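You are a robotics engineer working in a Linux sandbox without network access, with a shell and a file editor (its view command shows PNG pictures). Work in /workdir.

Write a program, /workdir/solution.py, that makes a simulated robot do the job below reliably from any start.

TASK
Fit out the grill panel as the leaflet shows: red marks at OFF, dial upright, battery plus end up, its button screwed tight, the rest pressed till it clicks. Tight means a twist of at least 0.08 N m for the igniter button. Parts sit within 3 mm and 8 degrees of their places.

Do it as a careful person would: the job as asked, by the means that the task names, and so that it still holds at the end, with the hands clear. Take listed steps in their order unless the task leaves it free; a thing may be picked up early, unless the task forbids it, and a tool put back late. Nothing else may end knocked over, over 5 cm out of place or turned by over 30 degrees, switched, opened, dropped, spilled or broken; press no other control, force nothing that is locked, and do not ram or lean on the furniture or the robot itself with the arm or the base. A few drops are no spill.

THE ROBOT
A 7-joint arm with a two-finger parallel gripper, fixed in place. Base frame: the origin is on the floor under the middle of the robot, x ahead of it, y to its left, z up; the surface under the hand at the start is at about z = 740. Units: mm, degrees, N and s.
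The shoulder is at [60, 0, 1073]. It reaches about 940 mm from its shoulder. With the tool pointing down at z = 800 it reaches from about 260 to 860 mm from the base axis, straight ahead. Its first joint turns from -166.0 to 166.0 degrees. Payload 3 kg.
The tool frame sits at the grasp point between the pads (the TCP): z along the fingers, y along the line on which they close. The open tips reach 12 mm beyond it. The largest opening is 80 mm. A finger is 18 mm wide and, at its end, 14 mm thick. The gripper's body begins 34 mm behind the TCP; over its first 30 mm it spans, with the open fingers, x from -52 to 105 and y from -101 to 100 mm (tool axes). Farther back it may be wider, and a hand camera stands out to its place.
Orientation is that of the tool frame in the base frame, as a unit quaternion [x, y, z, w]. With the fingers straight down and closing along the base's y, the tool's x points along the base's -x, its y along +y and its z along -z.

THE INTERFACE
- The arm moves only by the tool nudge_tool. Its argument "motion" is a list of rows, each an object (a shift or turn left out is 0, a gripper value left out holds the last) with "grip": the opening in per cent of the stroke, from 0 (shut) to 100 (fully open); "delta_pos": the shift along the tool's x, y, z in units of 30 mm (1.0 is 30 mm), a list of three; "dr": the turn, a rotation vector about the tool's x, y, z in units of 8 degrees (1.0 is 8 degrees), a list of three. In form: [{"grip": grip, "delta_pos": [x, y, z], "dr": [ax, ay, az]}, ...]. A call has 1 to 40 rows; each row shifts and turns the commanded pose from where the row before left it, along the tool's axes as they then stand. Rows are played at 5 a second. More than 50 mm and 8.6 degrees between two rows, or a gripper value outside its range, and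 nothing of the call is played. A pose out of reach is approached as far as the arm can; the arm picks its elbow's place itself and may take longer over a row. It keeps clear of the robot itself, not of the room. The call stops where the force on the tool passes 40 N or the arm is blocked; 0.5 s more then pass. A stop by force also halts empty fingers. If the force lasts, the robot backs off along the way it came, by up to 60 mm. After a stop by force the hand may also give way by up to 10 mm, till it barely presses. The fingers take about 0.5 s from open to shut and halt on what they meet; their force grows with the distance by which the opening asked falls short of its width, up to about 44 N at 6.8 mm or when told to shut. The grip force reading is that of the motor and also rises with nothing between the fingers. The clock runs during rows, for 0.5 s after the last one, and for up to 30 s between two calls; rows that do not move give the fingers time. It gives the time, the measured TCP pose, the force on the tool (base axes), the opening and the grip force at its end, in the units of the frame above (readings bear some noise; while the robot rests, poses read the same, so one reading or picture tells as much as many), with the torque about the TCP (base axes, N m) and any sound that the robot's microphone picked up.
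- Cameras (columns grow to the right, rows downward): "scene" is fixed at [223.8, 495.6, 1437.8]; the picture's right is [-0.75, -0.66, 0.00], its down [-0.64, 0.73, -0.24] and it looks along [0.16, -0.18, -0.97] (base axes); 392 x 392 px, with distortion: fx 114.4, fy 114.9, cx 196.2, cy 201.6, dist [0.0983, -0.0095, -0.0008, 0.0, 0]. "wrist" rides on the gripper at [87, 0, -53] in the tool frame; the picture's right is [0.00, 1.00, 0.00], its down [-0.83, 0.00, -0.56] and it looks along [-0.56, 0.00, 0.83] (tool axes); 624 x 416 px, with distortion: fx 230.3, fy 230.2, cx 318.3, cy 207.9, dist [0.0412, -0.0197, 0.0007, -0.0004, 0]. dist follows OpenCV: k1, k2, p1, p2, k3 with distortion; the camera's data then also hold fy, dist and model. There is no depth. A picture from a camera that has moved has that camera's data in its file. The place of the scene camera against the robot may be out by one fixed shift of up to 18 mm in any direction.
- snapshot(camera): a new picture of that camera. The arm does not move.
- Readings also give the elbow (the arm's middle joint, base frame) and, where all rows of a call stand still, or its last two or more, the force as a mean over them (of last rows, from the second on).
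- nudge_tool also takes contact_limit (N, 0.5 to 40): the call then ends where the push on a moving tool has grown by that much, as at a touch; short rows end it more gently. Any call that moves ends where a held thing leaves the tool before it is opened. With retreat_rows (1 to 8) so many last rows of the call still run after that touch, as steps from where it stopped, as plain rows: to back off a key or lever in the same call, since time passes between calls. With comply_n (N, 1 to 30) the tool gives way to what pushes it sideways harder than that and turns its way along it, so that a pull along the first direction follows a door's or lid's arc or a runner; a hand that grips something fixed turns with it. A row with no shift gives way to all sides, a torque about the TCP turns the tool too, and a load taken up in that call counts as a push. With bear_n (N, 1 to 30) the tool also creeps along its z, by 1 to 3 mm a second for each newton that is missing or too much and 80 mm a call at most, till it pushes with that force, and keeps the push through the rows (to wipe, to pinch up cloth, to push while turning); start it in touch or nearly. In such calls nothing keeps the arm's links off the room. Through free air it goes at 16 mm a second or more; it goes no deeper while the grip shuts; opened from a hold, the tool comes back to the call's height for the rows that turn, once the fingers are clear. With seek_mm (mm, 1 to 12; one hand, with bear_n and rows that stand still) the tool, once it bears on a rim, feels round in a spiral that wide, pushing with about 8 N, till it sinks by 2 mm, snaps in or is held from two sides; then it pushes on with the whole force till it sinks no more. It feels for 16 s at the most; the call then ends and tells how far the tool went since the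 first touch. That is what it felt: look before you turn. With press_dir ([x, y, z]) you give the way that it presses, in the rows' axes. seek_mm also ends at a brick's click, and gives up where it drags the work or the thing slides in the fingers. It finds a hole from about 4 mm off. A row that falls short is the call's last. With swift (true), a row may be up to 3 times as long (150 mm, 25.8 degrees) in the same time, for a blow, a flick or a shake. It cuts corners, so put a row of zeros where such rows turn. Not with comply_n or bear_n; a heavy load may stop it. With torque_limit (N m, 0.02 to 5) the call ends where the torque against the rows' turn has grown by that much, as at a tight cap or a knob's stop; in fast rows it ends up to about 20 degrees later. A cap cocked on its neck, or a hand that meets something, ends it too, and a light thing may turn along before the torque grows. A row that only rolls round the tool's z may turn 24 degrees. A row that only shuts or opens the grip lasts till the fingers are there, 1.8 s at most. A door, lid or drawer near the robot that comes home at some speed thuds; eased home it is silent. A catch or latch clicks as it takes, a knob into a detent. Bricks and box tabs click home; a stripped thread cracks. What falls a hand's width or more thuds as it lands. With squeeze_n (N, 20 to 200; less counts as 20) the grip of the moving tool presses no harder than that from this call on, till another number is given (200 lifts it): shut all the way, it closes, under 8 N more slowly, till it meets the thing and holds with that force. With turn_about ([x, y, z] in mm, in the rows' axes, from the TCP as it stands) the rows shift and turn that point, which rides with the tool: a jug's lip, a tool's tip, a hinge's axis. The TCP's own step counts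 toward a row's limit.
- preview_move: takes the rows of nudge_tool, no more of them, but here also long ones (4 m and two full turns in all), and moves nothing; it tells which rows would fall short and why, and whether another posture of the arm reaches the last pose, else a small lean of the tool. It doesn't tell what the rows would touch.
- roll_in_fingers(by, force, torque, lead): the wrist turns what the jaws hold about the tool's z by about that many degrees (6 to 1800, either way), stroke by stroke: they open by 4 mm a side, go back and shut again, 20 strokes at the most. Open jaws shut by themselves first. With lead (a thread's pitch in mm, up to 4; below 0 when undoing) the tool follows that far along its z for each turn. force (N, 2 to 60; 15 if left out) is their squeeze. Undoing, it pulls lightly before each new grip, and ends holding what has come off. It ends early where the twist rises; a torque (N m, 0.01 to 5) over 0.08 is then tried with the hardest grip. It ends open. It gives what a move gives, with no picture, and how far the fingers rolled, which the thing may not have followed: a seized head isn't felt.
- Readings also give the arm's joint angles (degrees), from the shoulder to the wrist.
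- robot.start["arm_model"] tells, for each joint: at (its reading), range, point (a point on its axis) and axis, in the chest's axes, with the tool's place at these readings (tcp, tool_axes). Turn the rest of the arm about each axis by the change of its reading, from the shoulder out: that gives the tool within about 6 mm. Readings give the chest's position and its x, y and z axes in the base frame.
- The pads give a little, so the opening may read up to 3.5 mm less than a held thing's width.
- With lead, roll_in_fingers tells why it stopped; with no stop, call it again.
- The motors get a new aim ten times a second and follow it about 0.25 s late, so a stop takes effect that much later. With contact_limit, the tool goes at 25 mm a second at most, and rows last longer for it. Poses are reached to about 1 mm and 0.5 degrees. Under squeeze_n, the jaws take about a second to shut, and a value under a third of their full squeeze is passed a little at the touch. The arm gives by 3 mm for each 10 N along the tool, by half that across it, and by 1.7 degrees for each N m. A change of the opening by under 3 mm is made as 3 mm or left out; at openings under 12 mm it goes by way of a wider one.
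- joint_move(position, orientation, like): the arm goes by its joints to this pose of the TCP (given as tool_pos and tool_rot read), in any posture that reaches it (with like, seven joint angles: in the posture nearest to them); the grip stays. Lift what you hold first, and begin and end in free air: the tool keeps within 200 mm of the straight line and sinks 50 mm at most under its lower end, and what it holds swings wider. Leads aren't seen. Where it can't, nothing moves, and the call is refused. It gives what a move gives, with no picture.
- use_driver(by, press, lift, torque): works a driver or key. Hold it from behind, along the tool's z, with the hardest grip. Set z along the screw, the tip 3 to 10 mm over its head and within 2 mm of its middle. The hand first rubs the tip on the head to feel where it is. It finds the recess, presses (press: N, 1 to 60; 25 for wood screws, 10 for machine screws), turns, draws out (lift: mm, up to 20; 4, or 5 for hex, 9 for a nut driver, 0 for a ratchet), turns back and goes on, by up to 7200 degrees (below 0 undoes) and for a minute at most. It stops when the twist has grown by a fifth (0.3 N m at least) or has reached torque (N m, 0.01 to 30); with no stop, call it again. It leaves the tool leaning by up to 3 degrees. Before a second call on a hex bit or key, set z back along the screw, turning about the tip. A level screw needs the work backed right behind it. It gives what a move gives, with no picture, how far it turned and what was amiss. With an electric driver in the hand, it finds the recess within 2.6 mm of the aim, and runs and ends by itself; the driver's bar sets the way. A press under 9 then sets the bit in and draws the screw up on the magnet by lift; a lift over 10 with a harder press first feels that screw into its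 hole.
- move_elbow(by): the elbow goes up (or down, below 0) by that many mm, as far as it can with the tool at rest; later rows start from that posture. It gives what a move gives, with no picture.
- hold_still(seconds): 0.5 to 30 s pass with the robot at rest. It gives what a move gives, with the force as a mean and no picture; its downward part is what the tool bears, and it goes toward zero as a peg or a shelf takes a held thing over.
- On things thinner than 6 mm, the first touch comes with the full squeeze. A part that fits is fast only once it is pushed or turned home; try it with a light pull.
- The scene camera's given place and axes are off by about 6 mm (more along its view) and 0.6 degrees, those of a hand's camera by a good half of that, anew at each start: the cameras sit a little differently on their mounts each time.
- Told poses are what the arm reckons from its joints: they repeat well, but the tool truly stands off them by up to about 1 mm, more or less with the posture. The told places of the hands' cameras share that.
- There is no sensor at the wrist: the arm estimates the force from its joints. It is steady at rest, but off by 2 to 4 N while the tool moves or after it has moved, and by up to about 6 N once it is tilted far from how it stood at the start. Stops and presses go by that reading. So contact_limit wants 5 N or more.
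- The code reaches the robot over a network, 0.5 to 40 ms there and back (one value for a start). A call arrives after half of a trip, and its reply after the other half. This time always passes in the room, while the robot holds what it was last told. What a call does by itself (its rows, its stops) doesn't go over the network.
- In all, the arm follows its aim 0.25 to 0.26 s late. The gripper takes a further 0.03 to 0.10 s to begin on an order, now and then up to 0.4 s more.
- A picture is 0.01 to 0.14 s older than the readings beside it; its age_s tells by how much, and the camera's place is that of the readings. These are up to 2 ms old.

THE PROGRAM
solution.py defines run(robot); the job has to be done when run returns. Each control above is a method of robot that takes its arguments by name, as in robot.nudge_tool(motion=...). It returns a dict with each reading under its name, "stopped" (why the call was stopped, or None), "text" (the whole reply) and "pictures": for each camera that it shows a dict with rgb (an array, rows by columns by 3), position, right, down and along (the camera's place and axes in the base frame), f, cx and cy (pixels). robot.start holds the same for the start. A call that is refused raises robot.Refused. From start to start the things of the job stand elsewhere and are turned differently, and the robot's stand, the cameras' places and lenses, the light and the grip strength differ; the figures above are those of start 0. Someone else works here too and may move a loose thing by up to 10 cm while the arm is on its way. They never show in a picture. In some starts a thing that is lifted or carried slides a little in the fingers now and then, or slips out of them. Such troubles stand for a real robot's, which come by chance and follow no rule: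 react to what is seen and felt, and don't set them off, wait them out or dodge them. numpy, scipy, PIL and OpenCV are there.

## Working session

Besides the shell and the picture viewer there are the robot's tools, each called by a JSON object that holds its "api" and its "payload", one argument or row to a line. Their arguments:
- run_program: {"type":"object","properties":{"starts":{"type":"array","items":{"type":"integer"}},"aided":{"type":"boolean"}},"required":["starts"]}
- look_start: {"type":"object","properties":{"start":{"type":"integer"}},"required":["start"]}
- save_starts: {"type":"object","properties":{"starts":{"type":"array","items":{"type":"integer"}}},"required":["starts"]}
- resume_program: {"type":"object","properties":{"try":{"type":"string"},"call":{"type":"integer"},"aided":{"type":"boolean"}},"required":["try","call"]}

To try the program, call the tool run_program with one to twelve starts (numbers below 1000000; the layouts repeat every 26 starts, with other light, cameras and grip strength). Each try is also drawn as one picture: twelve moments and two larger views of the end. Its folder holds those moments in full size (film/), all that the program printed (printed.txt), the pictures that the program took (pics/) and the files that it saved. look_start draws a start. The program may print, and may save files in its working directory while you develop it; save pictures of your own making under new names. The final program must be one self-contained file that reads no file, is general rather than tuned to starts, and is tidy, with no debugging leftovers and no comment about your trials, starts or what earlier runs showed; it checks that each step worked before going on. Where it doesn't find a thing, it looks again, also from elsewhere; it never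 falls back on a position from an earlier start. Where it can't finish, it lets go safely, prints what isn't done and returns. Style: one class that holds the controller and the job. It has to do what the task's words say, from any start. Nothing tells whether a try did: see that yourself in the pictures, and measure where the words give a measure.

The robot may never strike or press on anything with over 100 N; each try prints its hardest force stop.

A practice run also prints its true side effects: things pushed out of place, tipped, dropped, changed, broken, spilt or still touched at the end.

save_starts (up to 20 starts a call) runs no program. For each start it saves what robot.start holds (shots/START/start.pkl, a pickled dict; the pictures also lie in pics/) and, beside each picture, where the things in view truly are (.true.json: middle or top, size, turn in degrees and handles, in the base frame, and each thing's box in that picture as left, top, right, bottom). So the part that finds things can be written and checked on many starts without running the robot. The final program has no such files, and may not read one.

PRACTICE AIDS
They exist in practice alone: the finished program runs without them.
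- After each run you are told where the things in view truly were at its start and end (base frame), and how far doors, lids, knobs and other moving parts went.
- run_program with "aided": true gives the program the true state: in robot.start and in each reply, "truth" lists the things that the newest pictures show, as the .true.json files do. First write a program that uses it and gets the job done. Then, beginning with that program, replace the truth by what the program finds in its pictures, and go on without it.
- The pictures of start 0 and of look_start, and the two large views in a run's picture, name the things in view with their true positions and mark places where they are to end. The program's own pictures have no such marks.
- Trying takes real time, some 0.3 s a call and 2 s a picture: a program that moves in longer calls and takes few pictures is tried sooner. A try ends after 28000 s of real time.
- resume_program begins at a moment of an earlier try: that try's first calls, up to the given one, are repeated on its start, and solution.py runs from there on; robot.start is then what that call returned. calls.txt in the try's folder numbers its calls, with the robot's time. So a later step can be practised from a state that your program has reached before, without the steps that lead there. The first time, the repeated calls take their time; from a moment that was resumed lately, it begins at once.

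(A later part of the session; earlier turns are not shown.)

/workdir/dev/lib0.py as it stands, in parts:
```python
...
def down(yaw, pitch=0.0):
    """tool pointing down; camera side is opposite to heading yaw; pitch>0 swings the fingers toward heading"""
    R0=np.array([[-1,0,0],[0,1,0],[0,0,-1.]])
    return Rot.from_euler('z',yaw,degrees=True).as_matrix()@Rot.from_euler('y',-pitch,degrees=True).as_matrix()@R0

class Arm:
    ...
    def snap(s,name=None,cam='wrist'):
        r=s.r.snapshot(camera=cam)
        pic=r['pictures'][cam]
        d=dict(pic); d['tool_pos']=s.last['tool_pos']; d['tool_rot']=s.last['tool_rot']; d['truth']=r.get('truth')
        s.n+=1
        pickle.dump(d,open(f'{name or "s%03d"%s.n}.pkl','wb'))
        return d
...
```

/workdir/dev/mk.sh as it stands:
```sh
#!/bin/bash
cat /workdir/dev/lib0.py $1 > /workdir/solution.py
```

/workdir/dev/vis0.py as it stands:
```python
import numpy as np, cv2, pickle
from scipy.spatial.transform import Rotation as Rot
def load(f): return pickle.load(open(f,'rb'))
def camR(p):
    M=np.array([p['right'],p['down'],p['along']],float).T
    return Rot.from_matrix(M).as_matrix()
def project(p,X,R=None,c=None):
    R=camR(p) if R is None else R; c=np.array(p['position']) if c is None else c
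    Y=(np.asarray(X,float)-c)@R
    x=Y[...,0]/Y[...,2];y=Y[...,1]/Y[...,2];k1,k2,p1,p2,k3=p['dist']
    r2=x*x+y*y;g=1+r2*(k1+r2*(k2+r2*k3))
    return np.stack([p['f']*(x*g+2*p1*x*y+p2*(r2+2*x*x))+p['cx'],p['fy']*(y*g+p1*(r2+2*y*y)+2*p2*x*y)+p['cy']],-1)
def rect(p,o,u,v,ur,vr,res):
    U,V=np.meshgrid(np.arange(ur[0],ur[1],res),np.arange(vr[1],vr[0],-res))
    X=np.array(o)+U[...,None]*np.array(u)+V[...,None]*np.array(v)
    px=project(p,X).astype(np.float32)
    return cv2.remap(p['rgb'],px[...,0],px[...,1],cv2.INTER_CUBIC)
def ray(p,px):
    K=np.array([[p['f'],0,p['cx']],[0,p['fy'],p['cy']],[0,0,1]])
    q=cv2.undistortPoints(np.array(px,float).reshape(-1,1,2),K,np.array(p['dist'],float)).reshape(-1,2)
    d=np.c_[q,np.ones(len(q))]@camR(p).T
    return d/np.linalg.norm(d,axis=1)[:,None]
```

{"api": "run_program", "payload": {
  "starts": [5],
  "aided": true
}}

```text
start 5: the program ran to its end; ended at 3 s after 13 calls; force stops 0; side effects: none; picture: runs/008_start5/film.png
truly, at the start (base frame, mm): knob bezel middle [150.0, 613.0, 747.0], turned -152.0 degrees; knob bezel middle [26.0, 790.0, 747.0], turned -104.0 degrees; knob bezel middle [309.0, 833.0, 747.0], turned 91.0 degrees; igniter battery middle [726.0, 315.0, 785.0], turned -57.0 degrees; burner knob middle [131.0, 728.0, 754.0], turned -104.0 degrees; burner knob middle [169.0, 832.0, 754.0], turned -66.0 degrees; burner knob middle [298.0, 752.0, 754.0], turned -37.0 degrees; grill thermometer middle [649.0, 420.0, 754.0], turned 19.0 degrees; igniter housing middle [555.0, 236.0, 754.0], turned -160.0 degrees; igniter button middle [550.0, 297.0, 754.0], turned -50.0 degrees; blue rocker middle [573.0, 133.0, 751.0], turned 2.0 degrees; red rocker middle [599.0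, 81.0, 751.0], turned 87.0 degrees; parts block middle [704.0, 349.0, 759.0], turned -57.0 degrees
truly, at the end (base frame, mm): knob bezel middle [150.0, 613.0, 747.0], turned -152.0 degrees; knob bezel middle [26.0, 790.0, 747.0], turned -104.0 degrees; knob bezel middle [309.0, 833.0, 747.0], turned 91.0 degrees; igniter battery middle [726.0, 315.0, 785.0], turned -57.0 degrees; burner knob middle [131.0, 728.0, 754.0], turned -104.0 degrees; burner knob middle [169.0, 832.0, 754.0], turned -66.0 degrees; burner knob middle [298.0, 752.0, 754.0], turned -37.0 degrees; grill thermometer middle [649.0, 420.0, 754.0], turned 19.0 degrees; igniter housing middle [555.0, 236.0, 754.0], turned -160.0 degrees; igniter button middle [550.0, 297.0, 754.0], turned -50.0 degrees; blue rocker middle [573.0, 133.0, 751.0], turned 2.0 degrees; red rocker middle [599.0, 81.0, 751.0], turned 87.0 degrees; leaflet middle [588.0, 687.0, 873.0], turned -45.0 degrees
jm [ 0.1 -0.1 -0.4] [69.3, 15.9, 1.0, 140.9, 1.6, -21.8, -1.4] None
refused it found no way there; nothing moved
refused it found no way there; nothing moved
refused it found no way there; nothing moved
refused it found no way there; nothing moved
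refused it found no way there; nothing moved
refused it found no way there; nothing moved
```

```bash
cd /workdir; cat > dev/e5.py <<'EOF'
def run(robot):
    a=Arm(robot)
    c=robot.start['pictures']['scene']['position']
    az=np.degrees(np.arctan2(c[1],c[0]+20-60))
    def jm(p,R):
        try:
            a.last=robot.joint_move(position=list(p),orientation=Rot.from_matrix(R).as_quat().tolist())
        except robot.Refused as e: print('refused',e); return
        print('jm',np.round(a.p-p,1),a.last['joint angles'],a.last['stopped'])
    h=az+90
    d=np.array([np.cos(np.radians(h)),np.sin(np.radians(h)),0])
    P=np.array([c[0]+20,c[1],950])+d*70
    jm(P,down(az,0))
    for roll,z in ((0,1000),(90,1020),(90,1080),(0,1100),(-90,1080),(-180,1080)):
        R=down(h,90)@Rot.from_euler('z',roll,degrees=True).as_matrix()
        P[2]=z
        jm(P,R); a.snap(cam='scene')
EOF
dev/mk.sh dev/e5.py
```

```text
(no output)
```

{"api": "run_program", "payload": {
  "starts": [5],
  "aided": true
}}

```text
start 5: the program ran to its end; ended at 22 s after 13 calls; force stops 0; side effects: none; picture: runs/009_start5/film.png
truly, at the start (base frame, mm): knob bezel middle [150.0, 613.0, 747.0], turned -152.0 degrees; knob bezel middle [26.0, 790.0, 747.0], turned -104.0 degrees; knob bezel middle [309.0, 833.0, 747.0], turned 91.0 degrees; igniter battery middle [726.0, 315.0, 785.0], turned -57.0 degrees; burner knob middle [131.0, 728.0, 754.0], turned -104.0 degrees; burner knob middle [169.0, 832.0, 754.0], turned -66.0 degrees; burner knob middle [298.0, 752.0, 754.0], turned -37.0 degrees; grill thermometer middle [649.0, 420.0, 754.0], turned 19.0 degrees; igniter housing middle [555.0, 236.0, 754.0], turned -160.0 degrees; igniter button middle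 [550.0, 297.0, 754.0], turned -50.0 degrees; blue rocker middle [573.0, 133.0, 751.0], turned 2.0 degrees; red rocker middle [599.0, 81.0, 751.0], turned 87.0 degrees; parts block middle [704.0, 349.0, 759.0], turned -57.0 degrees
truly, at the end (base frame, mm): knob bezel middle [150.0, 613.0, 747.0], turned -152.0 degrees; knob bezel middle [26.0, 790.0, 747.0], turned -104.0 degrees; knob bezel middle [309.0, 833.0, 747.0], turned 91.0 degrees; burner knob middle [131.0, 728.0, 754.0], turned -104.0 degrees; burner knob middle [169.0, 832.0, 754.0], turned -66.0 degrees
jm [-0.3  0.1 -0.3] [50.6, 8.3, 27.0, 128.5, -5.4, 44.3, 11.2] None
jm [0.  0.2 0.3] [12.8, 32.0, 45.4, 120.4, 63.5, 82.8, -139.1] None
jm [-0.4  0.1 -0.1] [41.5, 22.0, 13.5, 119.8, 74.3, 96.0, -51.4] None
jm [ 0.3 -0.3  0.3] [40.2, 15.2, 14.4, 120.3, 76.0, 98.3, -45.6] None
jm [-0.1  0.1  0. ] [36.8, 13.5, 18.1, 120.2, 76.3, 98.4, -133.5] None
jm [0.7 0.5 0. ] [-18.1, 80.5, 89.2, 126.5, 12.0, 52.1, -187.9] None
jm [ 0.1 -0.3  0.5] [-16.3, 58.1, 83.7, 124.6, 37.2, 60.8, 64.6] None
```

```bash
cd /workdir; cat > /tmp/t.py <<'EOF'
import sys,glob; sys.path.insert(0,'/workdir/dev')
from vis0 import *
R=sorted(glob.glob('/workdir/runs/*'))[-1]
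ims=[]
for k in (3,4,5,6):
    p=load(f'{R}/s00{k}.pkl'); T=Rot.from_quat(p['tool_rot']).as_matrix()
    u=T[:,0] if k in (3,5) else T[:,1]
    im=rect(p,p['tool_pos'],u,-T[:,2],(-150,150),(-30,270),0.6)
    for g in range(-150,150,50): cv2.line(im,(int((g+150)/.6),0),(int((g+150)/.6),499),(0,255,0),1)
    for g in range(0,270,50): cv2.line(im,(0,int((270-g)/.6)),(499,int((270-g)/.6)),(0,255,0),1)
    ims.append(im)
cv2.imwrite('/tmp/a.png',np.hstack(ims)[...,::-1])
EOF
python3 /tmp/t.py
```

```text
(no output)
```

View /tmp/a.png

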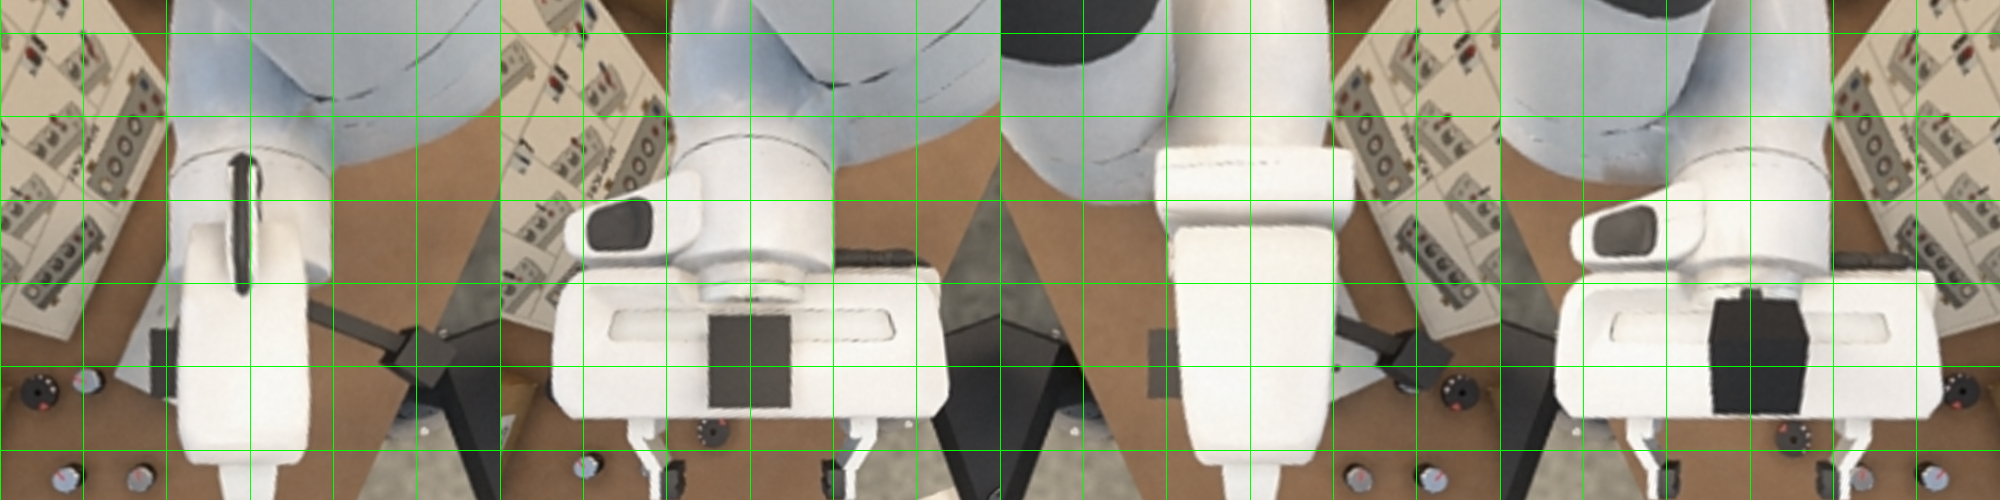

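```bash
cd /workdir; cat > /tmp/t.py <<'EOF'
import sys,glob; sys.path.insert(0,'/workdir/dev')
from vis0 import *
np.set_printoptions(precision=2,suppress=True)
R0=np.array([[0,1,0],[-0.8290,0,-0.5592],[-0.5592,0,0.8290]]).T
def show(n,p,tp,tr):
    T=Rot.from_quat(tr).as_matrix()
    print(n,T.T@(np.array(p['position'])-tp),np.degrees(Rot.from_matrix(R0.T@T.T@camR(p)).as_rotvec()))
for s in range(8):
    st=load(f'shots/{s}/start.pkl'); show(s,st['pictures']['wrist'],st['tool_pos'],st['tool_rot'])
for f in sorted(glob.glob('runs/005_start23/*.pkl'))[::4]:
    p=load(f); show(f[-10:],p,p['tool_pos'],p['tool_rot'])
p=load('runs/007_start5/s004.pkl')
for t in p['truth']+load('runs/004_start23/s001.pkl')['truth']+load('runs/004_start23/s002.pkl')['truth']:
    if t['name'].split()[0] not in('knob','igniter','blue','red','grill') and 'knob' not in t['name']: print(t)
EOF
python3 /tmp/t.py
```

```text
0 [ 88.09   1.3  -53.28] [-0.2   0.02 -0.11]
1 [ 87.8   1.1 -53.8] [-0.21  0.2  -0.01]
2 [ 87.8    1.11 -53.1 ] [-0.21 -0.02 -0.02]
3 [ 87.9    0.89 -53.3 ] [-0.26  0.03  0.05]
4 [ 87.8   1.4 -53.4] [-0.21 -0.04 -0.03]
5 [ 88.     0.83 -53.1 ] [-0.2   0.03 -0.06]
6 [ 87.8   1.  -53.6] [-0.19  0.07 -0.03]
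7 [ 87.6   1.2 -53.5] [-0.24 -0.01 -0.  ]
/batt0.pkl [ 87.91   1.2  -53.82] [-0.11  0.06  0.04]
3/bez0.pkl [ 87.84   1.34 -53.41] [-0.21  0.03  0.02]
/blue0.pkl [ 87.88   0.99 -53.16] [-0.25 -0.02 -0.16]
/butt0.pkl [ 88.05   1.29 -53.29] [-0.17  0.02 -0.03]
/hous0.pkl [ 87.91   0.95 -53.52] [-0.17  0.03 -0.02]
/knob0.pkl [ 87.9    1.14 -53.49] [-0.17  0.12 -0.02]
/leaf1.pkl [ 87.96   1.27 -53.81] [-0.21  0.04 -0.04]
3/red3.pkl [ 87.77   1.2  -53.26] [-0.19  0.12 -0.02]
therm1.pkl [ 87.92   1.44 -53.51] [-0.16  0.02  0.05]
{'name': 'leaflet', 'centre': [831.0, -71.0, 873.0], 'size': [420.0, 193.0, 265.0], 'yaw': -90.0, 'tilt': 0, 'foot_top_z': [740.0, 1005.0]}
{'name': 'parts block', 'centre': [647.0, -377.0, 759.0], 'size': [140.0, 50.0, 38.0], 'yaw': -102.0, 'tilt': 0, 'foot_top_z': [740.0, 778.0]}
```

```bash
mkdir -p /workdir/src; cd /workdir; cat > src/a_head.py <<'EOF'
"""Fit out the grill panel: bezels, knobs, thermometer, igniter and rockers.

Lengths are in mm, angles in degrees, forces in N. A pose is a 4 x 4 matrix.
The panel's frame has x to the right, y to the back (toward OFF) and z = 0 on
its face. A part's frame has z along the way it is pulled out, z = 0 at its
lower end and y toward its red mark.
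"""
from types import SimpleNamespace as Record

import cv2
import numpy as np
from scipy.optimize import least_squares
from scipy.spatial.transform import Rotation

UP = np.array([0.0, 0.0, 1.0])


# ---------------------------------------------------------------- geometry

def unit(v):
    v = np.asarray(v, float)
    return v / np.maximum(np.linalg.norm(v, axis=-1, keepdims=True), 1e-12)


def shift(x, y=None, z=None):
    pose = np.eye(4)
    pose[:3, 3] = x if y is None else (x, y, z)
    return pose


def turn(x=0.0, y=0.0, z=0.0):
    """The pose that turns by this rotation vector."""
    pose = np.eye(4)
    pose[:3, :3] = cv2.Rodrigues(np.radians([x, y, z], dtype=float))[0]
    return pose


def twist(six):
    return shift(six[:3]) @ turn(*six[3:])


def turn_of(pose):
    return Rotation.from_matrix(pose[:3, :3]).as_rotvec(degrees=True)


def inv(pose):
    out = np.eye(4)
    out[:3, :3] = pose[:3, :3].T
    out[:3, 3] = -pose[:3, :3].T @ pose[:3, 3]
    return out


def apply(pose, points):
    return np.asarray(points, float) @ pose[:3, :3].T + pose[:3, 3]


def heading(v):
    return float(np.degrees(np.arctan2(v[1], v[0])))


def angle(a, b):
    return float(np.degrees(np.arccos(np.clip(unit(a) @ unit(b), -1, 1))))


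def wrap(degrees, period=360.0):
    return (degrees + period / 2) % period - period / 2


def gap(a, b):
    """Distance and angle between two poses."""
    return float(np.linalg.norm(a[:3, 3] - b[:3, 3])), float(np.linalg.norm(turn_of(inv(a) @ b)))


# ------------------------------------------------------------------ shapes

TABLE, BLACK, RED, BLUE, YELLOW, WHITE, METAL, WOOD, STEEL, CUT, FLANK, FINGER = range(12)


def ring(radius, x=0.0, y=0.0, corners=32):
    a = np.linspace(0, 2 * np.pi, corners, endpoint=False)
    radius = radius * 2 / (1 + np.cos(np.pi / corners))
    return np.c_[x + radius * np.cos(a), y + radius * np.sin(a)]


def oblong(width, depth, x=0.0, y=0.0):
    return np.array([[1, 1], [-1, 1], [-1, -1], [1, -1]]) * [width / 2, depth / 2] + [x, y]


def prism(outline, low, high, side, top=None, bottom=None):
    """A convex outline (anticlockwise) drawn out along z; flat, it is a print."""
    outline = np.asarray(outline, float)
    step = np.roll(outline, -1, 0) - outline
    corners = np.vstack([np.c_[outline, np.full(len(outline), z)] for z in (low, high)])
    return Record(outline=outline, normals=np.c_[step[:, 1], -step[:, 0]], corners=corners,
                  low=low, high=high, side=side, top=side if top is None else top,
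                  bottom=side if bottom is None else bottom)


def band(inner, outer, start, end, z, colour, pieces=5):
    """A printed arc, from angle start to angle end."""
    a = np.radians(np.linspace(start, end, pieces + 1))
    rays = np.c_[np.cos(a), np.sin(a)]
    return [prism([p * inner, p * outer, q * outer, q * inner], z, z, colour)
            for p, q in zip(rays, rays[1:])]

EOF
cat > src/c_vision.py <<'EOF'
    # ------------------------------------------------------------- cameras

    def make_view(self, picture, wrist=True):
        told = np.eye(4)
        axes = np.array([picture["right"], picture["down"], picture["along"]], float).T
        told[:3, :3] = Rotation.from_matrix(axes).as_matrix()
        told[:3, 3] = picture["position"]
        lens = np.array([[picture["f"], 0, picture["cx"]],
                         [0, picture.get("fy", picture["f"]), picture["cy"]], [0, 0, 1.0]])
        return Record(rgb=np.asarray(picture["rgb"], np.float32), told=told, lens=lens, wrist=wrist,
                      dist=np.array(picture.get("dist", np.zeros(5)), float),
                      tool=self.tool, width=self.width, odds=None)

    def camera(self, view):
        return view.told @ self.mount_error if view.wrist else view.told

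    @staticmethod
    def project(view, points):
        """Pixels of points given in the camera's frame."""
        xy = points[..., :2] / np.maximum(points[..., 2:], 5.0)
        x, y = xy[..., 0], xy[..., 1]
        k1, k2, p1, p2, k3 = view.dist
        r2 = np.minimum(x * x + y * y, 3.5 if view.wrist else 7.0)
        gain = 1 + r2 * (k1 + r2 * (k2 + r2 * k3))
        u = x * gain + 2 * p1 * x * y + p2 * (r2 + 2 * x * x)
        v = y * gain + 2 * p2 * x * y + p1 * (r2 + 2 * y * y)
        return np.stack([u * view.lens[0, 0] + view.lens[0, 2], v * view.lens[1, 1] + view.lens[1, 2]], -1)

    def pixels(self, view, points):
        return self.project(view, apply(inv(self.camera(view)), points))

    def on_plane(self, view, pixels, z):
        """Where the rays through these pixels meet the level z."""
        flat = cv2.undistortPoints(np.asarray(pixels, float).reshape(-1, 1, 2), view.lens, view.dist)[:, 0]
        camera = self.camera(view)
        rays = np.c_[flat, np.ones(len(flat))] @ camera[:3, :3].T
        return camera[:3, 3] + rays * ((z - camera[2, 3]) / np.minimum(rays[:, 2:], -1e-3))

    @staticmethod
    def sample(image, pixels):
        pixels = pixels.astype(np.float32)
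        return cv2.remap(image, pixels[..., 0], pixels[..., 1], cv2.INTER_LINEAR, borderMode=cv2.BORDER_REPLICATE)

    def draw(self, view, canvas, solids, local, origin=(0, 0), scale=1, first=None):
        """Paint a body's colours; local is its pose in the camera's frame.

        With first, each solid's number (counted from there) goes into the bits above the colour.
        """
        eye = inv(local)[2, 3]
        depth = [max(s.low - eye, eye - s.high, 0) - 1e-3 * (s.low == s.high) for s in solids]
        pixels = self.project(view, apply(local, np.vstack([s.corners for s in solids])))
        pixels = np.rint(((pixels - origin + 0.5) * scale - 0.5) * 16).astype(np.int32)
        ends = np.cumsum([0] + [len(s.corners) for s in solids])
        for k in np.argsort(np.negative(depth), kind="stable"):
            solid, corners = solids[k], pixels[ends[k]:ends[k + 1]]
            number, half = 0 if first is None else (first + int(k)) * 16, len(solid.outline)
            if solid.low < solid.high:
                cv2.fillConvexPoly(canvas, cv2.convexHull(corners), number + solid.side, shift=4)
                if eye < solid.low and solid.bottom != solid.side:
                    cv2.fillConvexPoly(canvas, corners[:half], number + solid.bottom, shift=4)
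            if eye > solid.high and (solid.top != solid.side or solid.low == solid.high):
                cv2.fillConvexPoly(canvas, corners[half:], number + solid.top, shift=4)

    def fingers(self, view):
        """The fingers as bodies in the base frame, for a wrist picture."""
        if not view.wrist:
            return []
        return [(finger_shape(view.width, side), view.tool @ turn(y=90)) for side in (1, -1)]

    def render(self, view, bodies, scale=1, numbered=False):
        """Colours of the bodies, each painted over those before it."""
        height, width = view.rgb.shape[:2]
        canvas = np.zeros((height * scale, width * scale), np.int32)
        to_camera, count = inv(self.camera(view)), 1
        for solids, pose in bodies:
            self.draw(view, canvas, solids, to_camera @ pose, scale=scale, first=count if numbered else None)
            count += len(solids)
        return canvas

    # ------------------------------------------------------- fitting edges

    @staticmethod
    def outline(solid, eye, spacing):
        """Points and directions of the edges of a solid that stand out, seen from eye."""
        count = len(solid.outline)
        low, high = solid.corners[:count], solid.corners[count:]
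        facing = np.einsum("ij,ij->i", solid.normals, eye[:2] - solid.outline) > 0
        if solid.low == solid.high:
            spans = [(high, np.roll(high, -1, 0), np.full(count, eye[2] > solid.high))]
        else:
            above, below = eye[2] > solid.high, eye[2] < solid.low
            spans = [(high, np.roll(high, -1, 0), (facing != above) | facing & (solid.top != solid.side)),
                     (low, np.roll(low, -1, 0), (facing != below) | facing & (solid.bottom != solid.side)),
                     (low, high, facing != np.roll(facing, 1))]
        start = np.vstack([a[seen] for a, _, seen in spans])
        step = np.vstack([(b - a)[seen] for a, b, seen in spans])
        pieces = np.ceil(np.linalg.norm(step, axis=1) / spacing).astype(int)
        edge = np.repeat(np.arange(len(step)), pieces)
        share = (np.arange(len(edge)) - (np.cumsum(pieces) - pieces)[edge] + 0.5) / pieces[edge]
        return start[edge] + step[edge] * share[:, None], unit(step)[edge]

    def find_edges(self, view, body, behind, before, reach):
        """Match the visible edges of a body with edges in the picture, up to reach pixels away."""
        solids, pose = body
        local = inv(self.camera(view)) @ pose
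        eye = inv(local)[:3, 3]
        canvas = self.render(view, behind + [body] + before, scale=2, numbered=True)
        spacing = 2.0 * np.linalg.norm(eye - solids[0].corners.mean(0)) / view.lens[0, 0]
        found = [self.outline(solid, eye, spacing) for solid in solids]
        number = 1 + sum(len(s) for s, _ in behind) + np.repeat(np.arange(len(found)), [len(p) for p, _ in found])
        points, along = (np.vstack(column) for column in zip(*found))
        at = self.project(view, apply(local, points))
        along = unit(self.project(view, apply(local, points + 0.1 * along)) - at)
        across = np.c_[along[:, 1], -along[:, 0]]
        size = np.array(view.rgb.shape[1::-1])
        keep = np.all((at > reach + 3) & (at < size - reach - 4), 1) & (apply(local, points)[:, 2] > 30)
        points, number, at, along, across = (a[keep] for a in (points, number, at, along, across))
        left, right = (canvas[tuple(np.rint((at + side * across) * 2 + 0.5).astype(int).T[::-1])]
                       for side in (-1.1, 1.1))
        trust = EDGE_TRUST[left % 16, right % 16] * ((left // 16 == number) | (right // 16 == number))
        keep = trust > 0
        points, at, along, across, trust = (a[keep] for a in (points, at, along, across, trust))
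        left, right = left[keep] % 16, right[keep] % 16
        if not len(points):
            return Record(points=points, at=at, across=across, weight=trust, trust=trust)

        steps = np.arange(-reach - 1, reach + 1.01, 0.5)
        line = at[:, None] + steps[:, None] * across[:, None]
        profile = sum(self.sample(view.rgb, line + d * along[:, None]) for d in (-1, 0, 1)) / 3
        slope = profile[:, 2:] - profile[:, :-2]
        strength = np.linalg.norm(slope, axis=2)
        for a, b in set(zip(left, right)):
            if a not in SHINY and b not in SHINY:
                pair = (left == a) & (right == b)
                way = unit(self.usual_colour(view, b) - self.usual_colour(view, a))
                strength[pair] = slope[pair] @ way
        steps = steps[1:-1]
        best = 1 + np.argmax((strength * np.exp(-0.5 * (steps / reach) ** 2))[:, 1:-1], 1)
        a, b, c = (strength[np.arange(len(best)), best + d] for d in (-1, 0, 1))
        offset = steps[best] + 0.25 * np.clip((a - c) / np.minimum(a - 2 * b + c, -1e-6), -2, 2)
        contrast = b / (profile.mean((1, 2)) + 30)
        weight = trust * np.clip((contrast - 0.02) / 0.1, 0, 1) * (b >= 0.9 * np.maximum(a, c))
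        return Record(points=points, at=at + offset[:, None] * across, across=across, weight=weight, trust=trust)

    def misfit(self, view, edges, local):
        """How far, in pixels, the matched edges lie from those of the body at this pose."""
        return np.einsum("ij,ij->i", self.project(view, apply(local, edges.points)) - edges.at, edges.across)

    @staticmethod
    def robust(misfit, weight, scale):
        return weight * np.sign(misfit) * scale * np.sqrt(np.log1p((misfit / scale) ** 2))

    def fit_edges(self, views, solids, pose_of, spread, behind=(), before=None, reaches=(4, 2, 1.5)):
        """Fit pose_of(numbers) to the pictures; spread is how far each number may be from 0.

        Gives the pose and the share of the body's edges that were found in their place.
        """
        numbers, share = np.zeros(len(spread)), 0.0
        for reach in reaches:
            matched = [(view, inv(self.camera(view)), self.find_edges(
                view, (solids, pose_of(numbers)), list(behind),
                self.fingers(view) if before is None else before, reach)) for view in views]

            def misfits(x):
                pose = pose_of(x)
                return np.concatenate([self.misfit(v, e, to_camera @ pose) for v, to_camera, e in matched])

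            weight = np.concatenate([e.weight for _, _, e in matched])
            trust = np.concatenate([e.trust for _, _, e in matched])
            numbers = least_squares(lambda x: np.r_[self.robust(misfits(x), weight, reach / 3), x / spread],
                                    numbers, x_scale=spread, max_nfev=15).x
            share = (weight * (np.abs(misfits(numbers)) < 0.8)).sum() / max(trust.sum(), 10)
        return pose_of(numbers), share

EOF
cat > /tmp/t.py <<'EOF'
import sys,glob; sys.path.insert(0,'/workdir/dev')
from vis0 import *
ims=[]
for f in ('runs/005_start23/bez2.pkl','runs/006_start23/shut.pkl'):
  p=load(f); T=Rot.from_quat(p['tool_rot']).as_matrix()
  im=rect(p,p['tool_pos']+9*T[:,0],T[:,1],T[:,2],(-80,80),(-45,20),0.1)
  for g in range(-80,80,10): cv2.line(im,(int((g+80)/.1),0),(int((g+80)/.1),649),(0,255,0),1)
  for g in range(-40,20,10): cv2.line(im,(0,int((20-g)/.1)),(1599,int((20-g)/.1)),(0,255,0),1)
  ims.append(im)
cv2.imwrite('/tmp/a.png',np.vstack(ims)[...,::-1])
EOF
python3 /tmp/t.py
```

```text
(no output)
```

View /tmp/a.png

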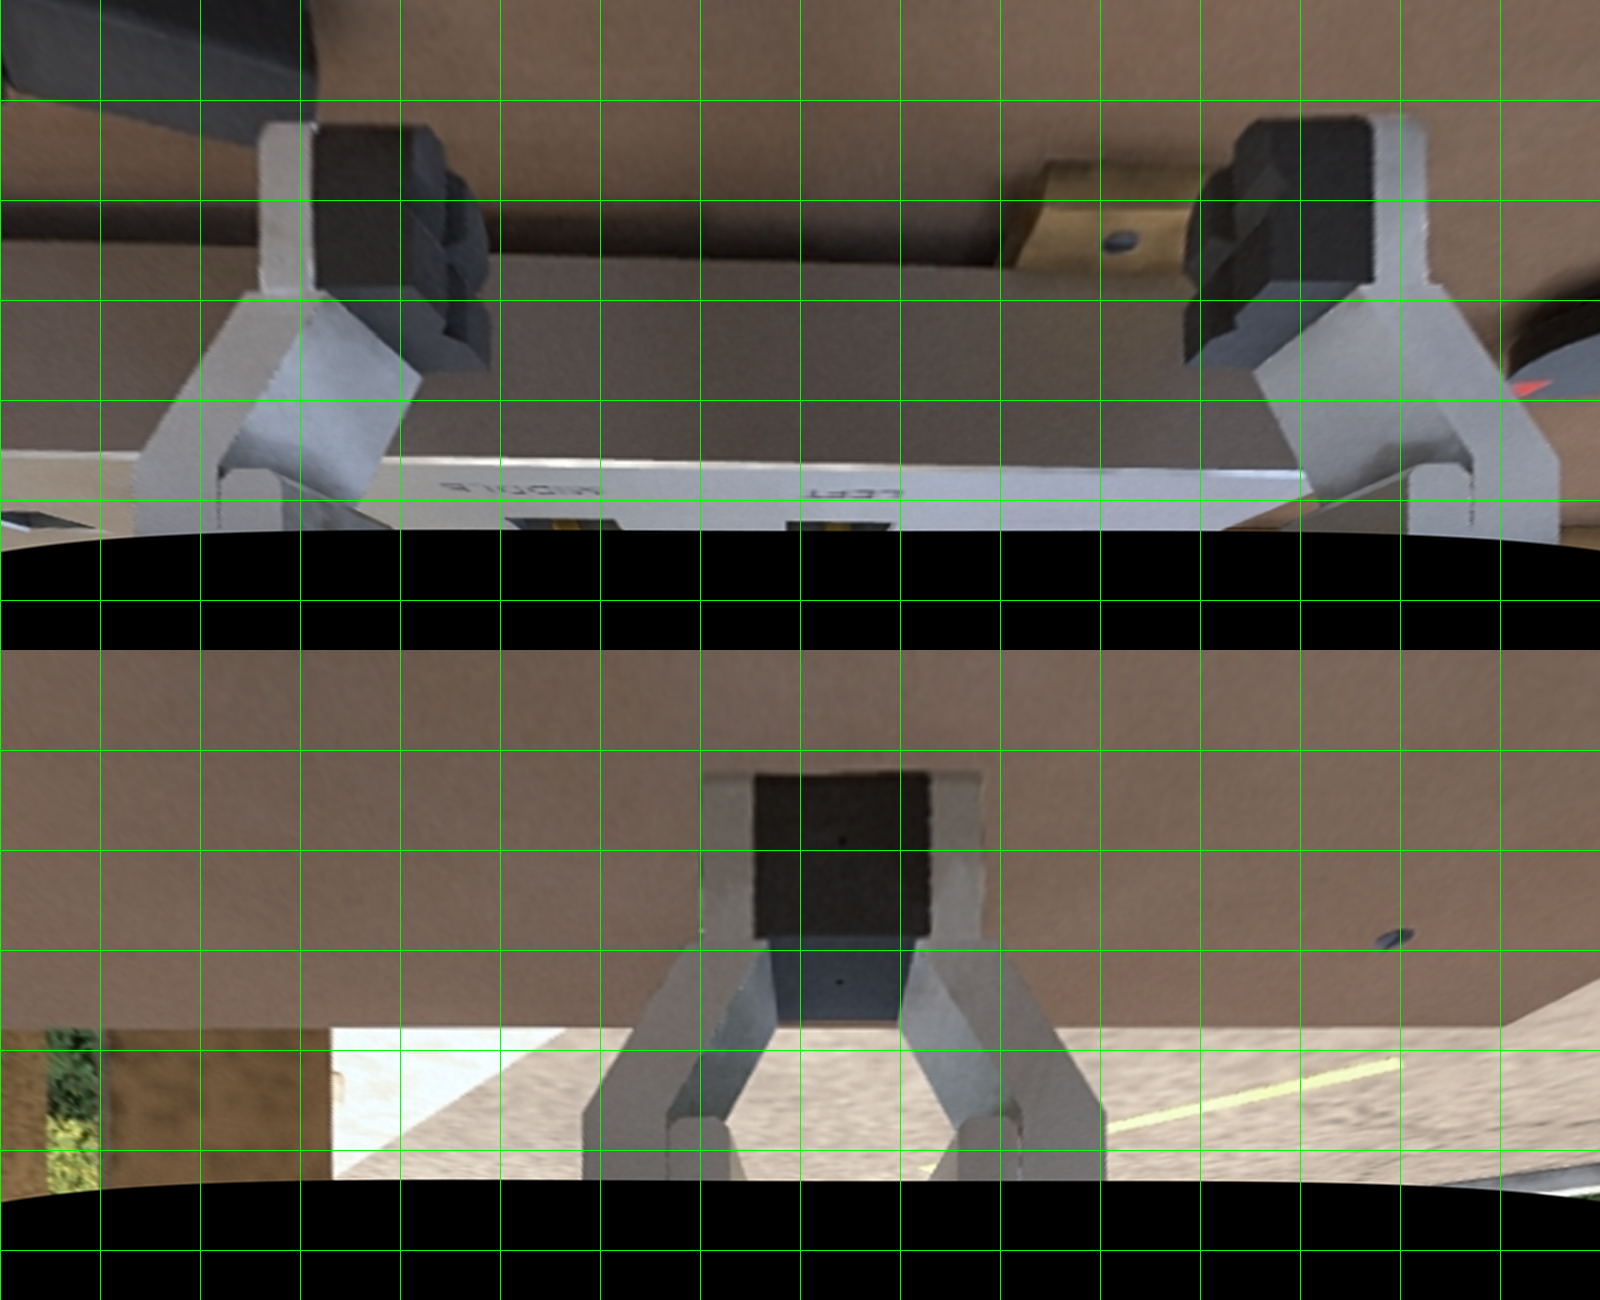

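```bash
cd /workdir; cat > src/a_models.py <<'EOF'

def finger_shape(width, side):
    """One finger, drawn out along the tool's x; its outline is in (-z, y) of the tool."""
    def piece(points, half, colour):
        points = np.array(points, float) + [0, width / 2]
        return prism(points if side > 0 else points[::-1] * [1, -1], -half, half, colour)

    return [piece([(-12, 8.2), (3.5, 8.2), (3.5, 13), (-12, 13)], 8.8, FINGER),
            piece([(3.5, 7), (19, 16), (19, 24), (3.5, 14)], 10.4, FINGER),
            piece([(19, 10.5), (45, 10.5), (45, 24), (19, 24)], 10.4, FINGER),
            piece([(-12, 0), (3.5, 0), (3.5, 8.2), (-12, 8.2)], 8.8, BLACK)]


PANEL_SIZE = (440.0, 120.0, 60.0)
VALVES = (-100.0, -20.0, 60.0)
STEM_HEIGHT = 26.0
DIAL_HOLE = -175.0
IGNITER_HOLE = 130.0
ROCKER_HOLES = {"red rocker": (190.0, -28.0), "blue rocker": (190.0, 28.0)}
PANEL = ([prism(oblong(*PANEL_SIZE[:2]), -PANEL_SIZE[2], 0, FLANK, STEEL),
          prism(ring(5.0, DIAL_HOLE, corners=16), 0, 0, BLACK),
          prism(oblong(23.5, 23.5, IGNITER_HOLE), 0, 0, CUT)]
         + [prism(oblong(20.5, 27.5, *hole), 0, 0, CUT) for hole in ROCKER_HOLES.values()]
         + [prism(oblong(31.5, 23.5, x), 0, 0, CUT) for x in VALVES]
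         + [prism(ring(4.0, x, corners=16), 0, STEM_HEIGHT, YELLOW) for x in VALVES])

SHINY = (METAL, CUT, FINGER)
EDGE_TRUST = 1.0 - np.eye(16)
for pair, trust in {(METAL, TABLE): 0.4, (METAL, BLACK): 0.3, (METAL, WHITE): 0.3, (FLANK, TABLE): 0.0,
                    (YELLOW, CUT): 0.0, (FINGER, TABLE): 0.0}.items():
    EDGE_TRUST[pair] = EDGE_TRUST[pair[::-1]] = trust

EOF
cat > src/b_motion.py <<'EOF'

class GrillPanelFitter:
    """The controller of the arm, its sight and the job."""

    def __init__(self, robot):
        self.robot = robot
        self.reply = robot.start
        self.mount_error = np.eye(4)
        self.table_z = 740.0
        self.panel = None
        self.table_colour = None
        model = robot.start["arm_model"]
        chest = np.array(robot.start["chest position"], float)
        home = shift(np.array(model["tcp"]) + chest)
        home[:3, :3] = Rotation.from_matrix(np.array(model["tool_axes"]).T).as_matrix()
        self.arm = Record(at=np.array(model["at"], float), limits=np.array(model["range"], float),
                          points=np.array(model["point"]) + chest, axes=unit(model["axis"]), home=home)
        self.shoulder = self.arm.points[0]

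    # ------------------------------------------------------------ readings

    @property
    def tool(self):
        pose = shift(self.reply["tool_pos"])
        pose[:3, :3] = Rotation.from_quat(self.reply["tool_rot"]).as_matrix()
        return pose

    @property
    def joints(self):
        return np.array(self.reply["joint angles"], float)

    @property
    def width(self):
        return float(self.reply["grip_width"])

    def call(self, name, **arguments):
        self.reply = getattr(self.robot, name)(**arguments)
        return self.reply

    def look(self, camera="wrist"):
        picture = self.robot.snapshot(camera=camera)["pictures"][camera]
        return self.make_view(picture, camera == "wrist")

    # ---------------------------------------------------------- kinematics

    def forward(self, joints):
        """The tool's pose, and a point and the direction of each joint's axis."""
        pose, points, axes = np.eye(4), [], []
        for point, axis, by in zip(self.arm.points, self.arm.axes, np.radians(joints - self.arm.at)):
            points.append(apply(pose, point))
            axes.append(pose[:3, :3] @ axis)
            step = np.eye(4)
            step[:3, :3] = cv2.Rodrigues(axis * by)[0]
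            step[:3, 3] = point - step[:3, :3] @ point
            pose = pose @ step
        return pose @ self.arm.home, np.array(points), np.array(axes)

    def solve(self, target, seed):
        """Joint angles near the seed that reach the target, or None."""
        low, high = (self.arm.limits + JOINT_MARGINS).T
        joints = np.clip(seed, low, high)
        for step in range(40):
            pose, points, axes = self.forward(joints)
            error = np.r_[(target[:3, 3] - pose[:3, 3]) / 300,
                          cv2.Rodrigues(target[:3, :3] @ pose[:3, :3].T)[0].ravel()]
            size = np.linalg.norm(error)
            if size < 1e-3 and step > 5:
                return joints
            if step == 20 and size > 0.08:
                return None
            jacobian = np.vstack([np.cross(axes, pose[:3, 3] - points).T / 300, axes.T])
            inverse = jacobian.T @ np.linalg.inv(jacobian @ jacobian.T + (1e-4 + 0.02 * size) * np.eye(6))
            ease = (np.maximum(low + 20 - joints, 0) - np.maximum(joints - high + 20, 0)) * 0.5
            ease[2] -= 0.15 * joints[2]
            change = np.degrees(inverse @ error) + (ease - inverse @ (jacobian @ ease)) * (step < 14)
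            joints = np.clip(joints + change * min(1, 25 / max(np.abs(change).max(), 1e-9)), low, high)
        return None

    def posture(self, target):
        """The easiest posture with the elbow up that reaches the target, or None."""
        if np.linalg.norm(apply(target, [0, 0, -207]) - self.shoulder) > 800:
            return None
        bearing = heading(target[:3, 3] - self.shoulder)
        roll = wrap(bearing - heading(np.cross(target[:3, 1], UP)) + 45) - 45
        side = (turn(z=-bearing) @ target)[1, 2]
        for swivel in (0, 35, -35):
            seed = np.array([bearing - swivel - 20 * side, 25, swivel, 110, 60 * side, 50, roll], float)
            joints = self.solve(target, seed)
            if joints is not None and abs(joints[2]) < 70 and abs(joints[4]) < 135 and joints[1] > -45:
                return joints
        return None

    def strain(self, joints):
        """How awkward a posture is: 0 when easy, about 1 when near a limit."""
        low, high = (self.arm.limits + JOINT_MARGINS).T
        near = np.maximum(1 - np.minimum(joints - low, high - joints) / 20, 0)
        return float((near ** 2).sum() + (joints[2] / 90) ** 2 + (joints[4] / 130) ** 2)

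    def go_by_joints(self, target, joints):
        self.call("joint_move", position=target[:3, 3].tolist(), like=joints.tolist(),
                  orientation=Rotation.from_matrix(target[:3, :3]).as_quat().tolist())

    def rows_to(self, target, step=30.0, start=None):
        """Rows for a straight move of the tool."""
        move = inv(self.tool if start is None else start) @ target
        way, spin = move[:3, 3], turn_of(move)
        count = max(1, int(np.ceil(max(np.linalg.norm(way) / step, np.linalg.norm(spin) / 6))))
        return [{"delta_pos": (turn(*(spin * k / count))[:3, :3].T @ way / count / 30).tolist(),
                 "dr": (spin / count / 8).tolist()} for k in range(count)]

    def glide(self, target, step=30.0, **options):
        """Move straight to the target; True if nothing stopped the move."""
        rows = self.rows_to(target, step)
        for first in range(0, len(rows), 40):
            if self.call("nudge_tool", motion=rows[first:first + 40], **options)["stopped"]:
                return False
        return True

    def open_to(self, width):
        self.call("nudge_tool", motion=[{"grip": float(np.clip(width / 0.8, 0, 100))}])

EOF
cat >> src/a_head.py <<'EOF'
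EOF
cat >> src/a_models.py <<'EOF'
JOINT_MARGINS = np.array([[5, -5], [5, -5], [5, -5], [27, -6], [5, -5], [6, -6], [7, -7]], float)
MOUNT = shift(87.9, 1.15, -53.4)
MOUNT[:3, :3] = np.array([[0, 1, 0], [-0.8290, 0, -0.5592], [-0.5592, 0, 0.8290]]).T
MOUNT[:3, :3] = Rotation.from_matrix(MOUNT[:3, :3]).as_matrix()


def downward(bearing, lean=0.0):
    """Fingers down with the camera behind them, seen along bearing; a lean swings them ahead."""
    return turn(z=bearing) @ turn(y=180 - lean)

EOF
cat > src/d_panel.py <<'EOF'
    # ------------------------------------------------------------- colours

    def plan_view(self, view, image, frame, xs, ys):
        """The image as seen from above, on the plane of frame, and where it shows that plane."""
        grid = np.stack(np.broadcast_arrays(xs[None, :], ys[:, None], 0.0), -1)
        local = apply(inv(self.camera(view)) @ frame, grid)
        at = self.project(view, local)
        size = np.array(view.rgb.shape[1::-1])
        seen = (np.all((at > 0) & (at < size - 1), -1) & (local[..., 2] > 0.45 * np.linalg.norm(local, axis=-1)))
        return self.sample(image, at), seen

    @staticmethod
    def tones(rgb):
        """Log ratios of red to green and of green to blue, and log brightness."""
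        log = np.log(rgb + 6.0)
        return np.stack([log[..., 0] - log[..., 1], log[..., 1] - log[..., 2], np.log(rgb.mean(-1) + 6.0)], -1)

    def table_tone(self, view):
        """The tones of the table in this picture: the commonest brown."""
        tones = self.tones(cv2.blur(view.rgb, (3, 3))[::3, ::3].reshape(-1, 3))
        brown = tones[(np.abs(tones[:, 0] - 0.3) < 0.2) & (np.abs(tones[:, 1] - 0.25) < 0.17) & (tones[:, 2] > 3.6)]
        if len(brown) < 300:
            return np.array([0.28, 0.25, 4.7])
        middle = np.median(brown, 0)
        for _ in range(4):
            near = np.argsort(np.abs(brown - middle)[:, :2].sum(1))[:len(brown) // 2]
            middle = np.median(brown[near], 0)
        return middle

    def usual_colour(self, view, colour):
        return np.array(COLOURS[colour], float)

    # ----------------------------------------------------------- the panel

    def spot_panel(self, view):
        """The likeliest pose of the panel: a pale oblong with table all round it."""
        tones = self.tones(view.rgb) - self.table_tone(view)
        warmth = tones[..., 0] + tones[..., 1]
        pale = np.clip((-0.22 - warmth) / 0.08, -1, 1)
        pale = np.where(tones[..., 2] > -0.25, pale, np.minimum(pale, 0))
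        pale[self.render(view, self.fingers(view)) > 0] = 0
        cell, best = 5.0, (-1.0, None)
        xs, ys = np.arange(-600, 600, cell), np.arange(200, 950, cell)
        inner, outer = (tuple(int(s / cell) // 2 * 2 + 1 for s in np.array(PANEL_SIZE[:2]) + more) for more in (0, 50))
        for bearing in np.arange(-180, 180, 2.5):
            frame = shift(*self.shoulder[:2], self.table_z + PANEL_SIZE[2]) @ turn(z=bearing)
            plan, seen = self.plan_view(view, pale.astype(np.float32), frame, xs, ys)
            inside, around = (cv2.boxFilter(plan * seen, -1, size, normalize=False, borderType=cv2.BORDER_CONSTANT)
                              for size in (inner, outer))
            score = (inside / np.prod(inner) - (around - inside) / (np.prod(outer) - np.prod(inner))) / 2
            score[:, np.abs(xs) > 400] = -1
            row, column = np.unravel_index(np.argmax(score), score.shape)
            if score[row, column] > best[0]:
                best = (float(score[row, column]), frame @ shift(xs[column], ys[row], 0))
        return best

EOF
cat >> src/a_models.py <<'EOF'
COLOURS = {TABLE: (135, 102, 78), BLACK: (45, 45, 48), RED: (200, 45, 40), BLUE: (35, 65, 160),
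           YELLOW: (190, 150, 50), WHITE: (210, 210, 212), WOOD: (150, 105, 55), STEEL: (170, 175, 185),
           FLANK: (90, 75, 62)}

EOF
cat > dev/build.sh <<'EOF'
#!/bin/bash
cd /workdir
cat src/*.py > dev/core.py
if [ -n "$1" ]; then cat dev/core.py "$@" > solution.py; fi
EOF
chmod +x dev/build.sh; dev/build.sh
cat > dev/off.py <<'EOF'
import sys,glob,pickle,time,json; sys.path.insert(0,'/workdir/dev')
from core import *
np.set_printoptions(precision=2,suppress=True,linewidth=160)
def load(f): return pickle.load(open(f,'rb'))
def fitter(s):
    return GrillPanelFitter(Record(start=load(f'/workdir/shots/{s%26}/start.pkl')))
def vw(F,f,width=None):
    p=load(f) if isinstance(f,str) else f
    F.reply=dict(tool_pos=p['tool_pos'],tool_rot=p['tool_rot'],grip_width=p.get('grip_width',80) if width is None else width)
    v=F.make_view(p,p['rgb'].shape[1]==624); v.truth=p.get('truth'); return v
def overlay(F,v,bodies,sc=2,crop=None):
    lab=F.render(v,bodies,scale=sc)
    im=cv2.resize(v.rgb,None,fx=sc,fy=sc,interpolation=cv2.INTER_CUBIC).clip(0,255).astype(np.uint8)
    e=np.zeros(lab.shape,bool); e[1:]|=lab[1:]!=lab[:-1]; e[:,1:]|=lab[:,1:]!=lab[:,:-1]
    im[e]=(im[e]*0.4+np.array([0,153,0])).astype(np.uint8)
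    if crop is not None:
        x,y,r=[int(c*sc) for c in crop]; im=np.pad(im,((r,r),(r,r),(0,0)))[y:y+2*r,x:x+2*r]
    return im
def sheet(ims,cols,f='/tmp/a.png'):
    h=max(i.shape[0] for i in ims);w=max(i.shape[1] for i in ims)
    W=np.zeros((h*((len(ims)+cols-1)//cols),w*cols,3),np.uint8)
    for k,i in enumerate(ims): W[k//cols*h:k//cols*h+i.shape[0],k%cols*w:k%cols*w+i.shape[1]]=i
    cv2.imwrite(f,W[...,::-1])
EOF
cat > /tmp/t.py <<'EOF'
exec(open('/workdir/dev/off.py').read())
ims=[]
for s in range(26):
    F=fitter(s); v=F.make_view(F.robot.start['pictures']['scene'],False)
    t=time.time(); sc,P=F.spot_panel(v)
    print(s,round(sc,2),P[:3,3],round(heading(P[:3,0]),1),F.table_tone(v),round(time.time()-t,1))
    c=F.pixels(v,P[:3,3]); ims.append(overlay(F,v,[(PANEL,P)],2,(c[0],c[1],60)))
sheet(ims,7)
EOF
python3 /tmp/t.py
```

```text
0 0.92 [452.44 505.58 800.  ] -45.0 [0.2  0.26 4.83] 0.6
1 0.47 [555.1 -69.9 800. ] -90.0 [0.29 0.31 5.09] 0.5
2 0.92 [501.94 498.61 800.  ] -45.0 [0.24 0.25 4.85] 0.5
3 0.9 [463.15 459.72 800.  ] -45.0 [0.3  0.31 4.88] 0.5
4 0.62 [-31.82 445.38 800.  ] -45.0 [0.21 0.16 4.69] 0.5
5 0.91 [395.88 505.48 800.  ] -45.0 [0.25 0.26 4.7 ] 0.5
6 0.87 [585.1  -9.9 800. ] -90.0 [0.29 0.26 4.67] 0.6
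7 0.79 [580.  -65.2 800. ] -90.0 [0.26 0.23 4.46] 0.6
8 0.63 [544.27 385.57 800.  ] -45.0 [0.24 0.33 4.83] 0.5
9 0.89 [463.05 452.65 800.  ] -45.0 [0.18 0.16 4.6 ] 0.5
10 0.9 [459.32 491.44 800.  ] -45.0 [0.26 0.23 4.68] 0.6
11 0.88 [610.  30. 800.] -90.0 [0.26 0.32 4.78] 0.6
12 0.93 [449.01 466.89 800.  ] -45.0 [0.25 0.22 4.68] 0.6
13 0.86 [ 512.55 -452.65  800.  ] -135.0 [0.2  0.21 4.49] 0.5
14 0.85 [501.94 413.56 800.  ] -45.0 [0.2  0.17 4.81] 0.5
15 0.87 [ 595.1 -114.9  800. ] -90.0 [0.23 0.2  4.63] 0.6
16 0.87 [530.  40. 800.] -90.0 [0.24 0.22 4.73] 0.6
17 0.9 [564.9  65.  800. ] -90.0 [0.27 0.23 4.78] 0.6
18 0.47 [ 213.98 -429.62  800.  ] -105.0 [0.23 0.18 4.8 ] 0.5
19 0.89 [395.88 505.58 800.  ] -45.0 [0.23 0.2  4.66] 0.5
20 0.86 [ 540.73 -353.65  800.  ] -135.0 [0.23 0.28 4.7 ] 0.5
21 0.48 [487.9  385.57 800.  ] -45.0 [0.26 0.25 4.39] 0.5
22 0.9 [427.8  452.55 800.  ] -45.0 [0.24 0.25 4.81] 0.5
23 0.76 [564.8 -70.1 800. ] -90.0 [0.26 0.2  4.63] 0.5
24 0.81 [494.87 498.41 800.  ] -45.0 [0.21 0.26 4.96] 0.5
25 0.93 [501.84 505.48 800.  ] -45.0 [0.3  0.27 4.78] 0.5
```

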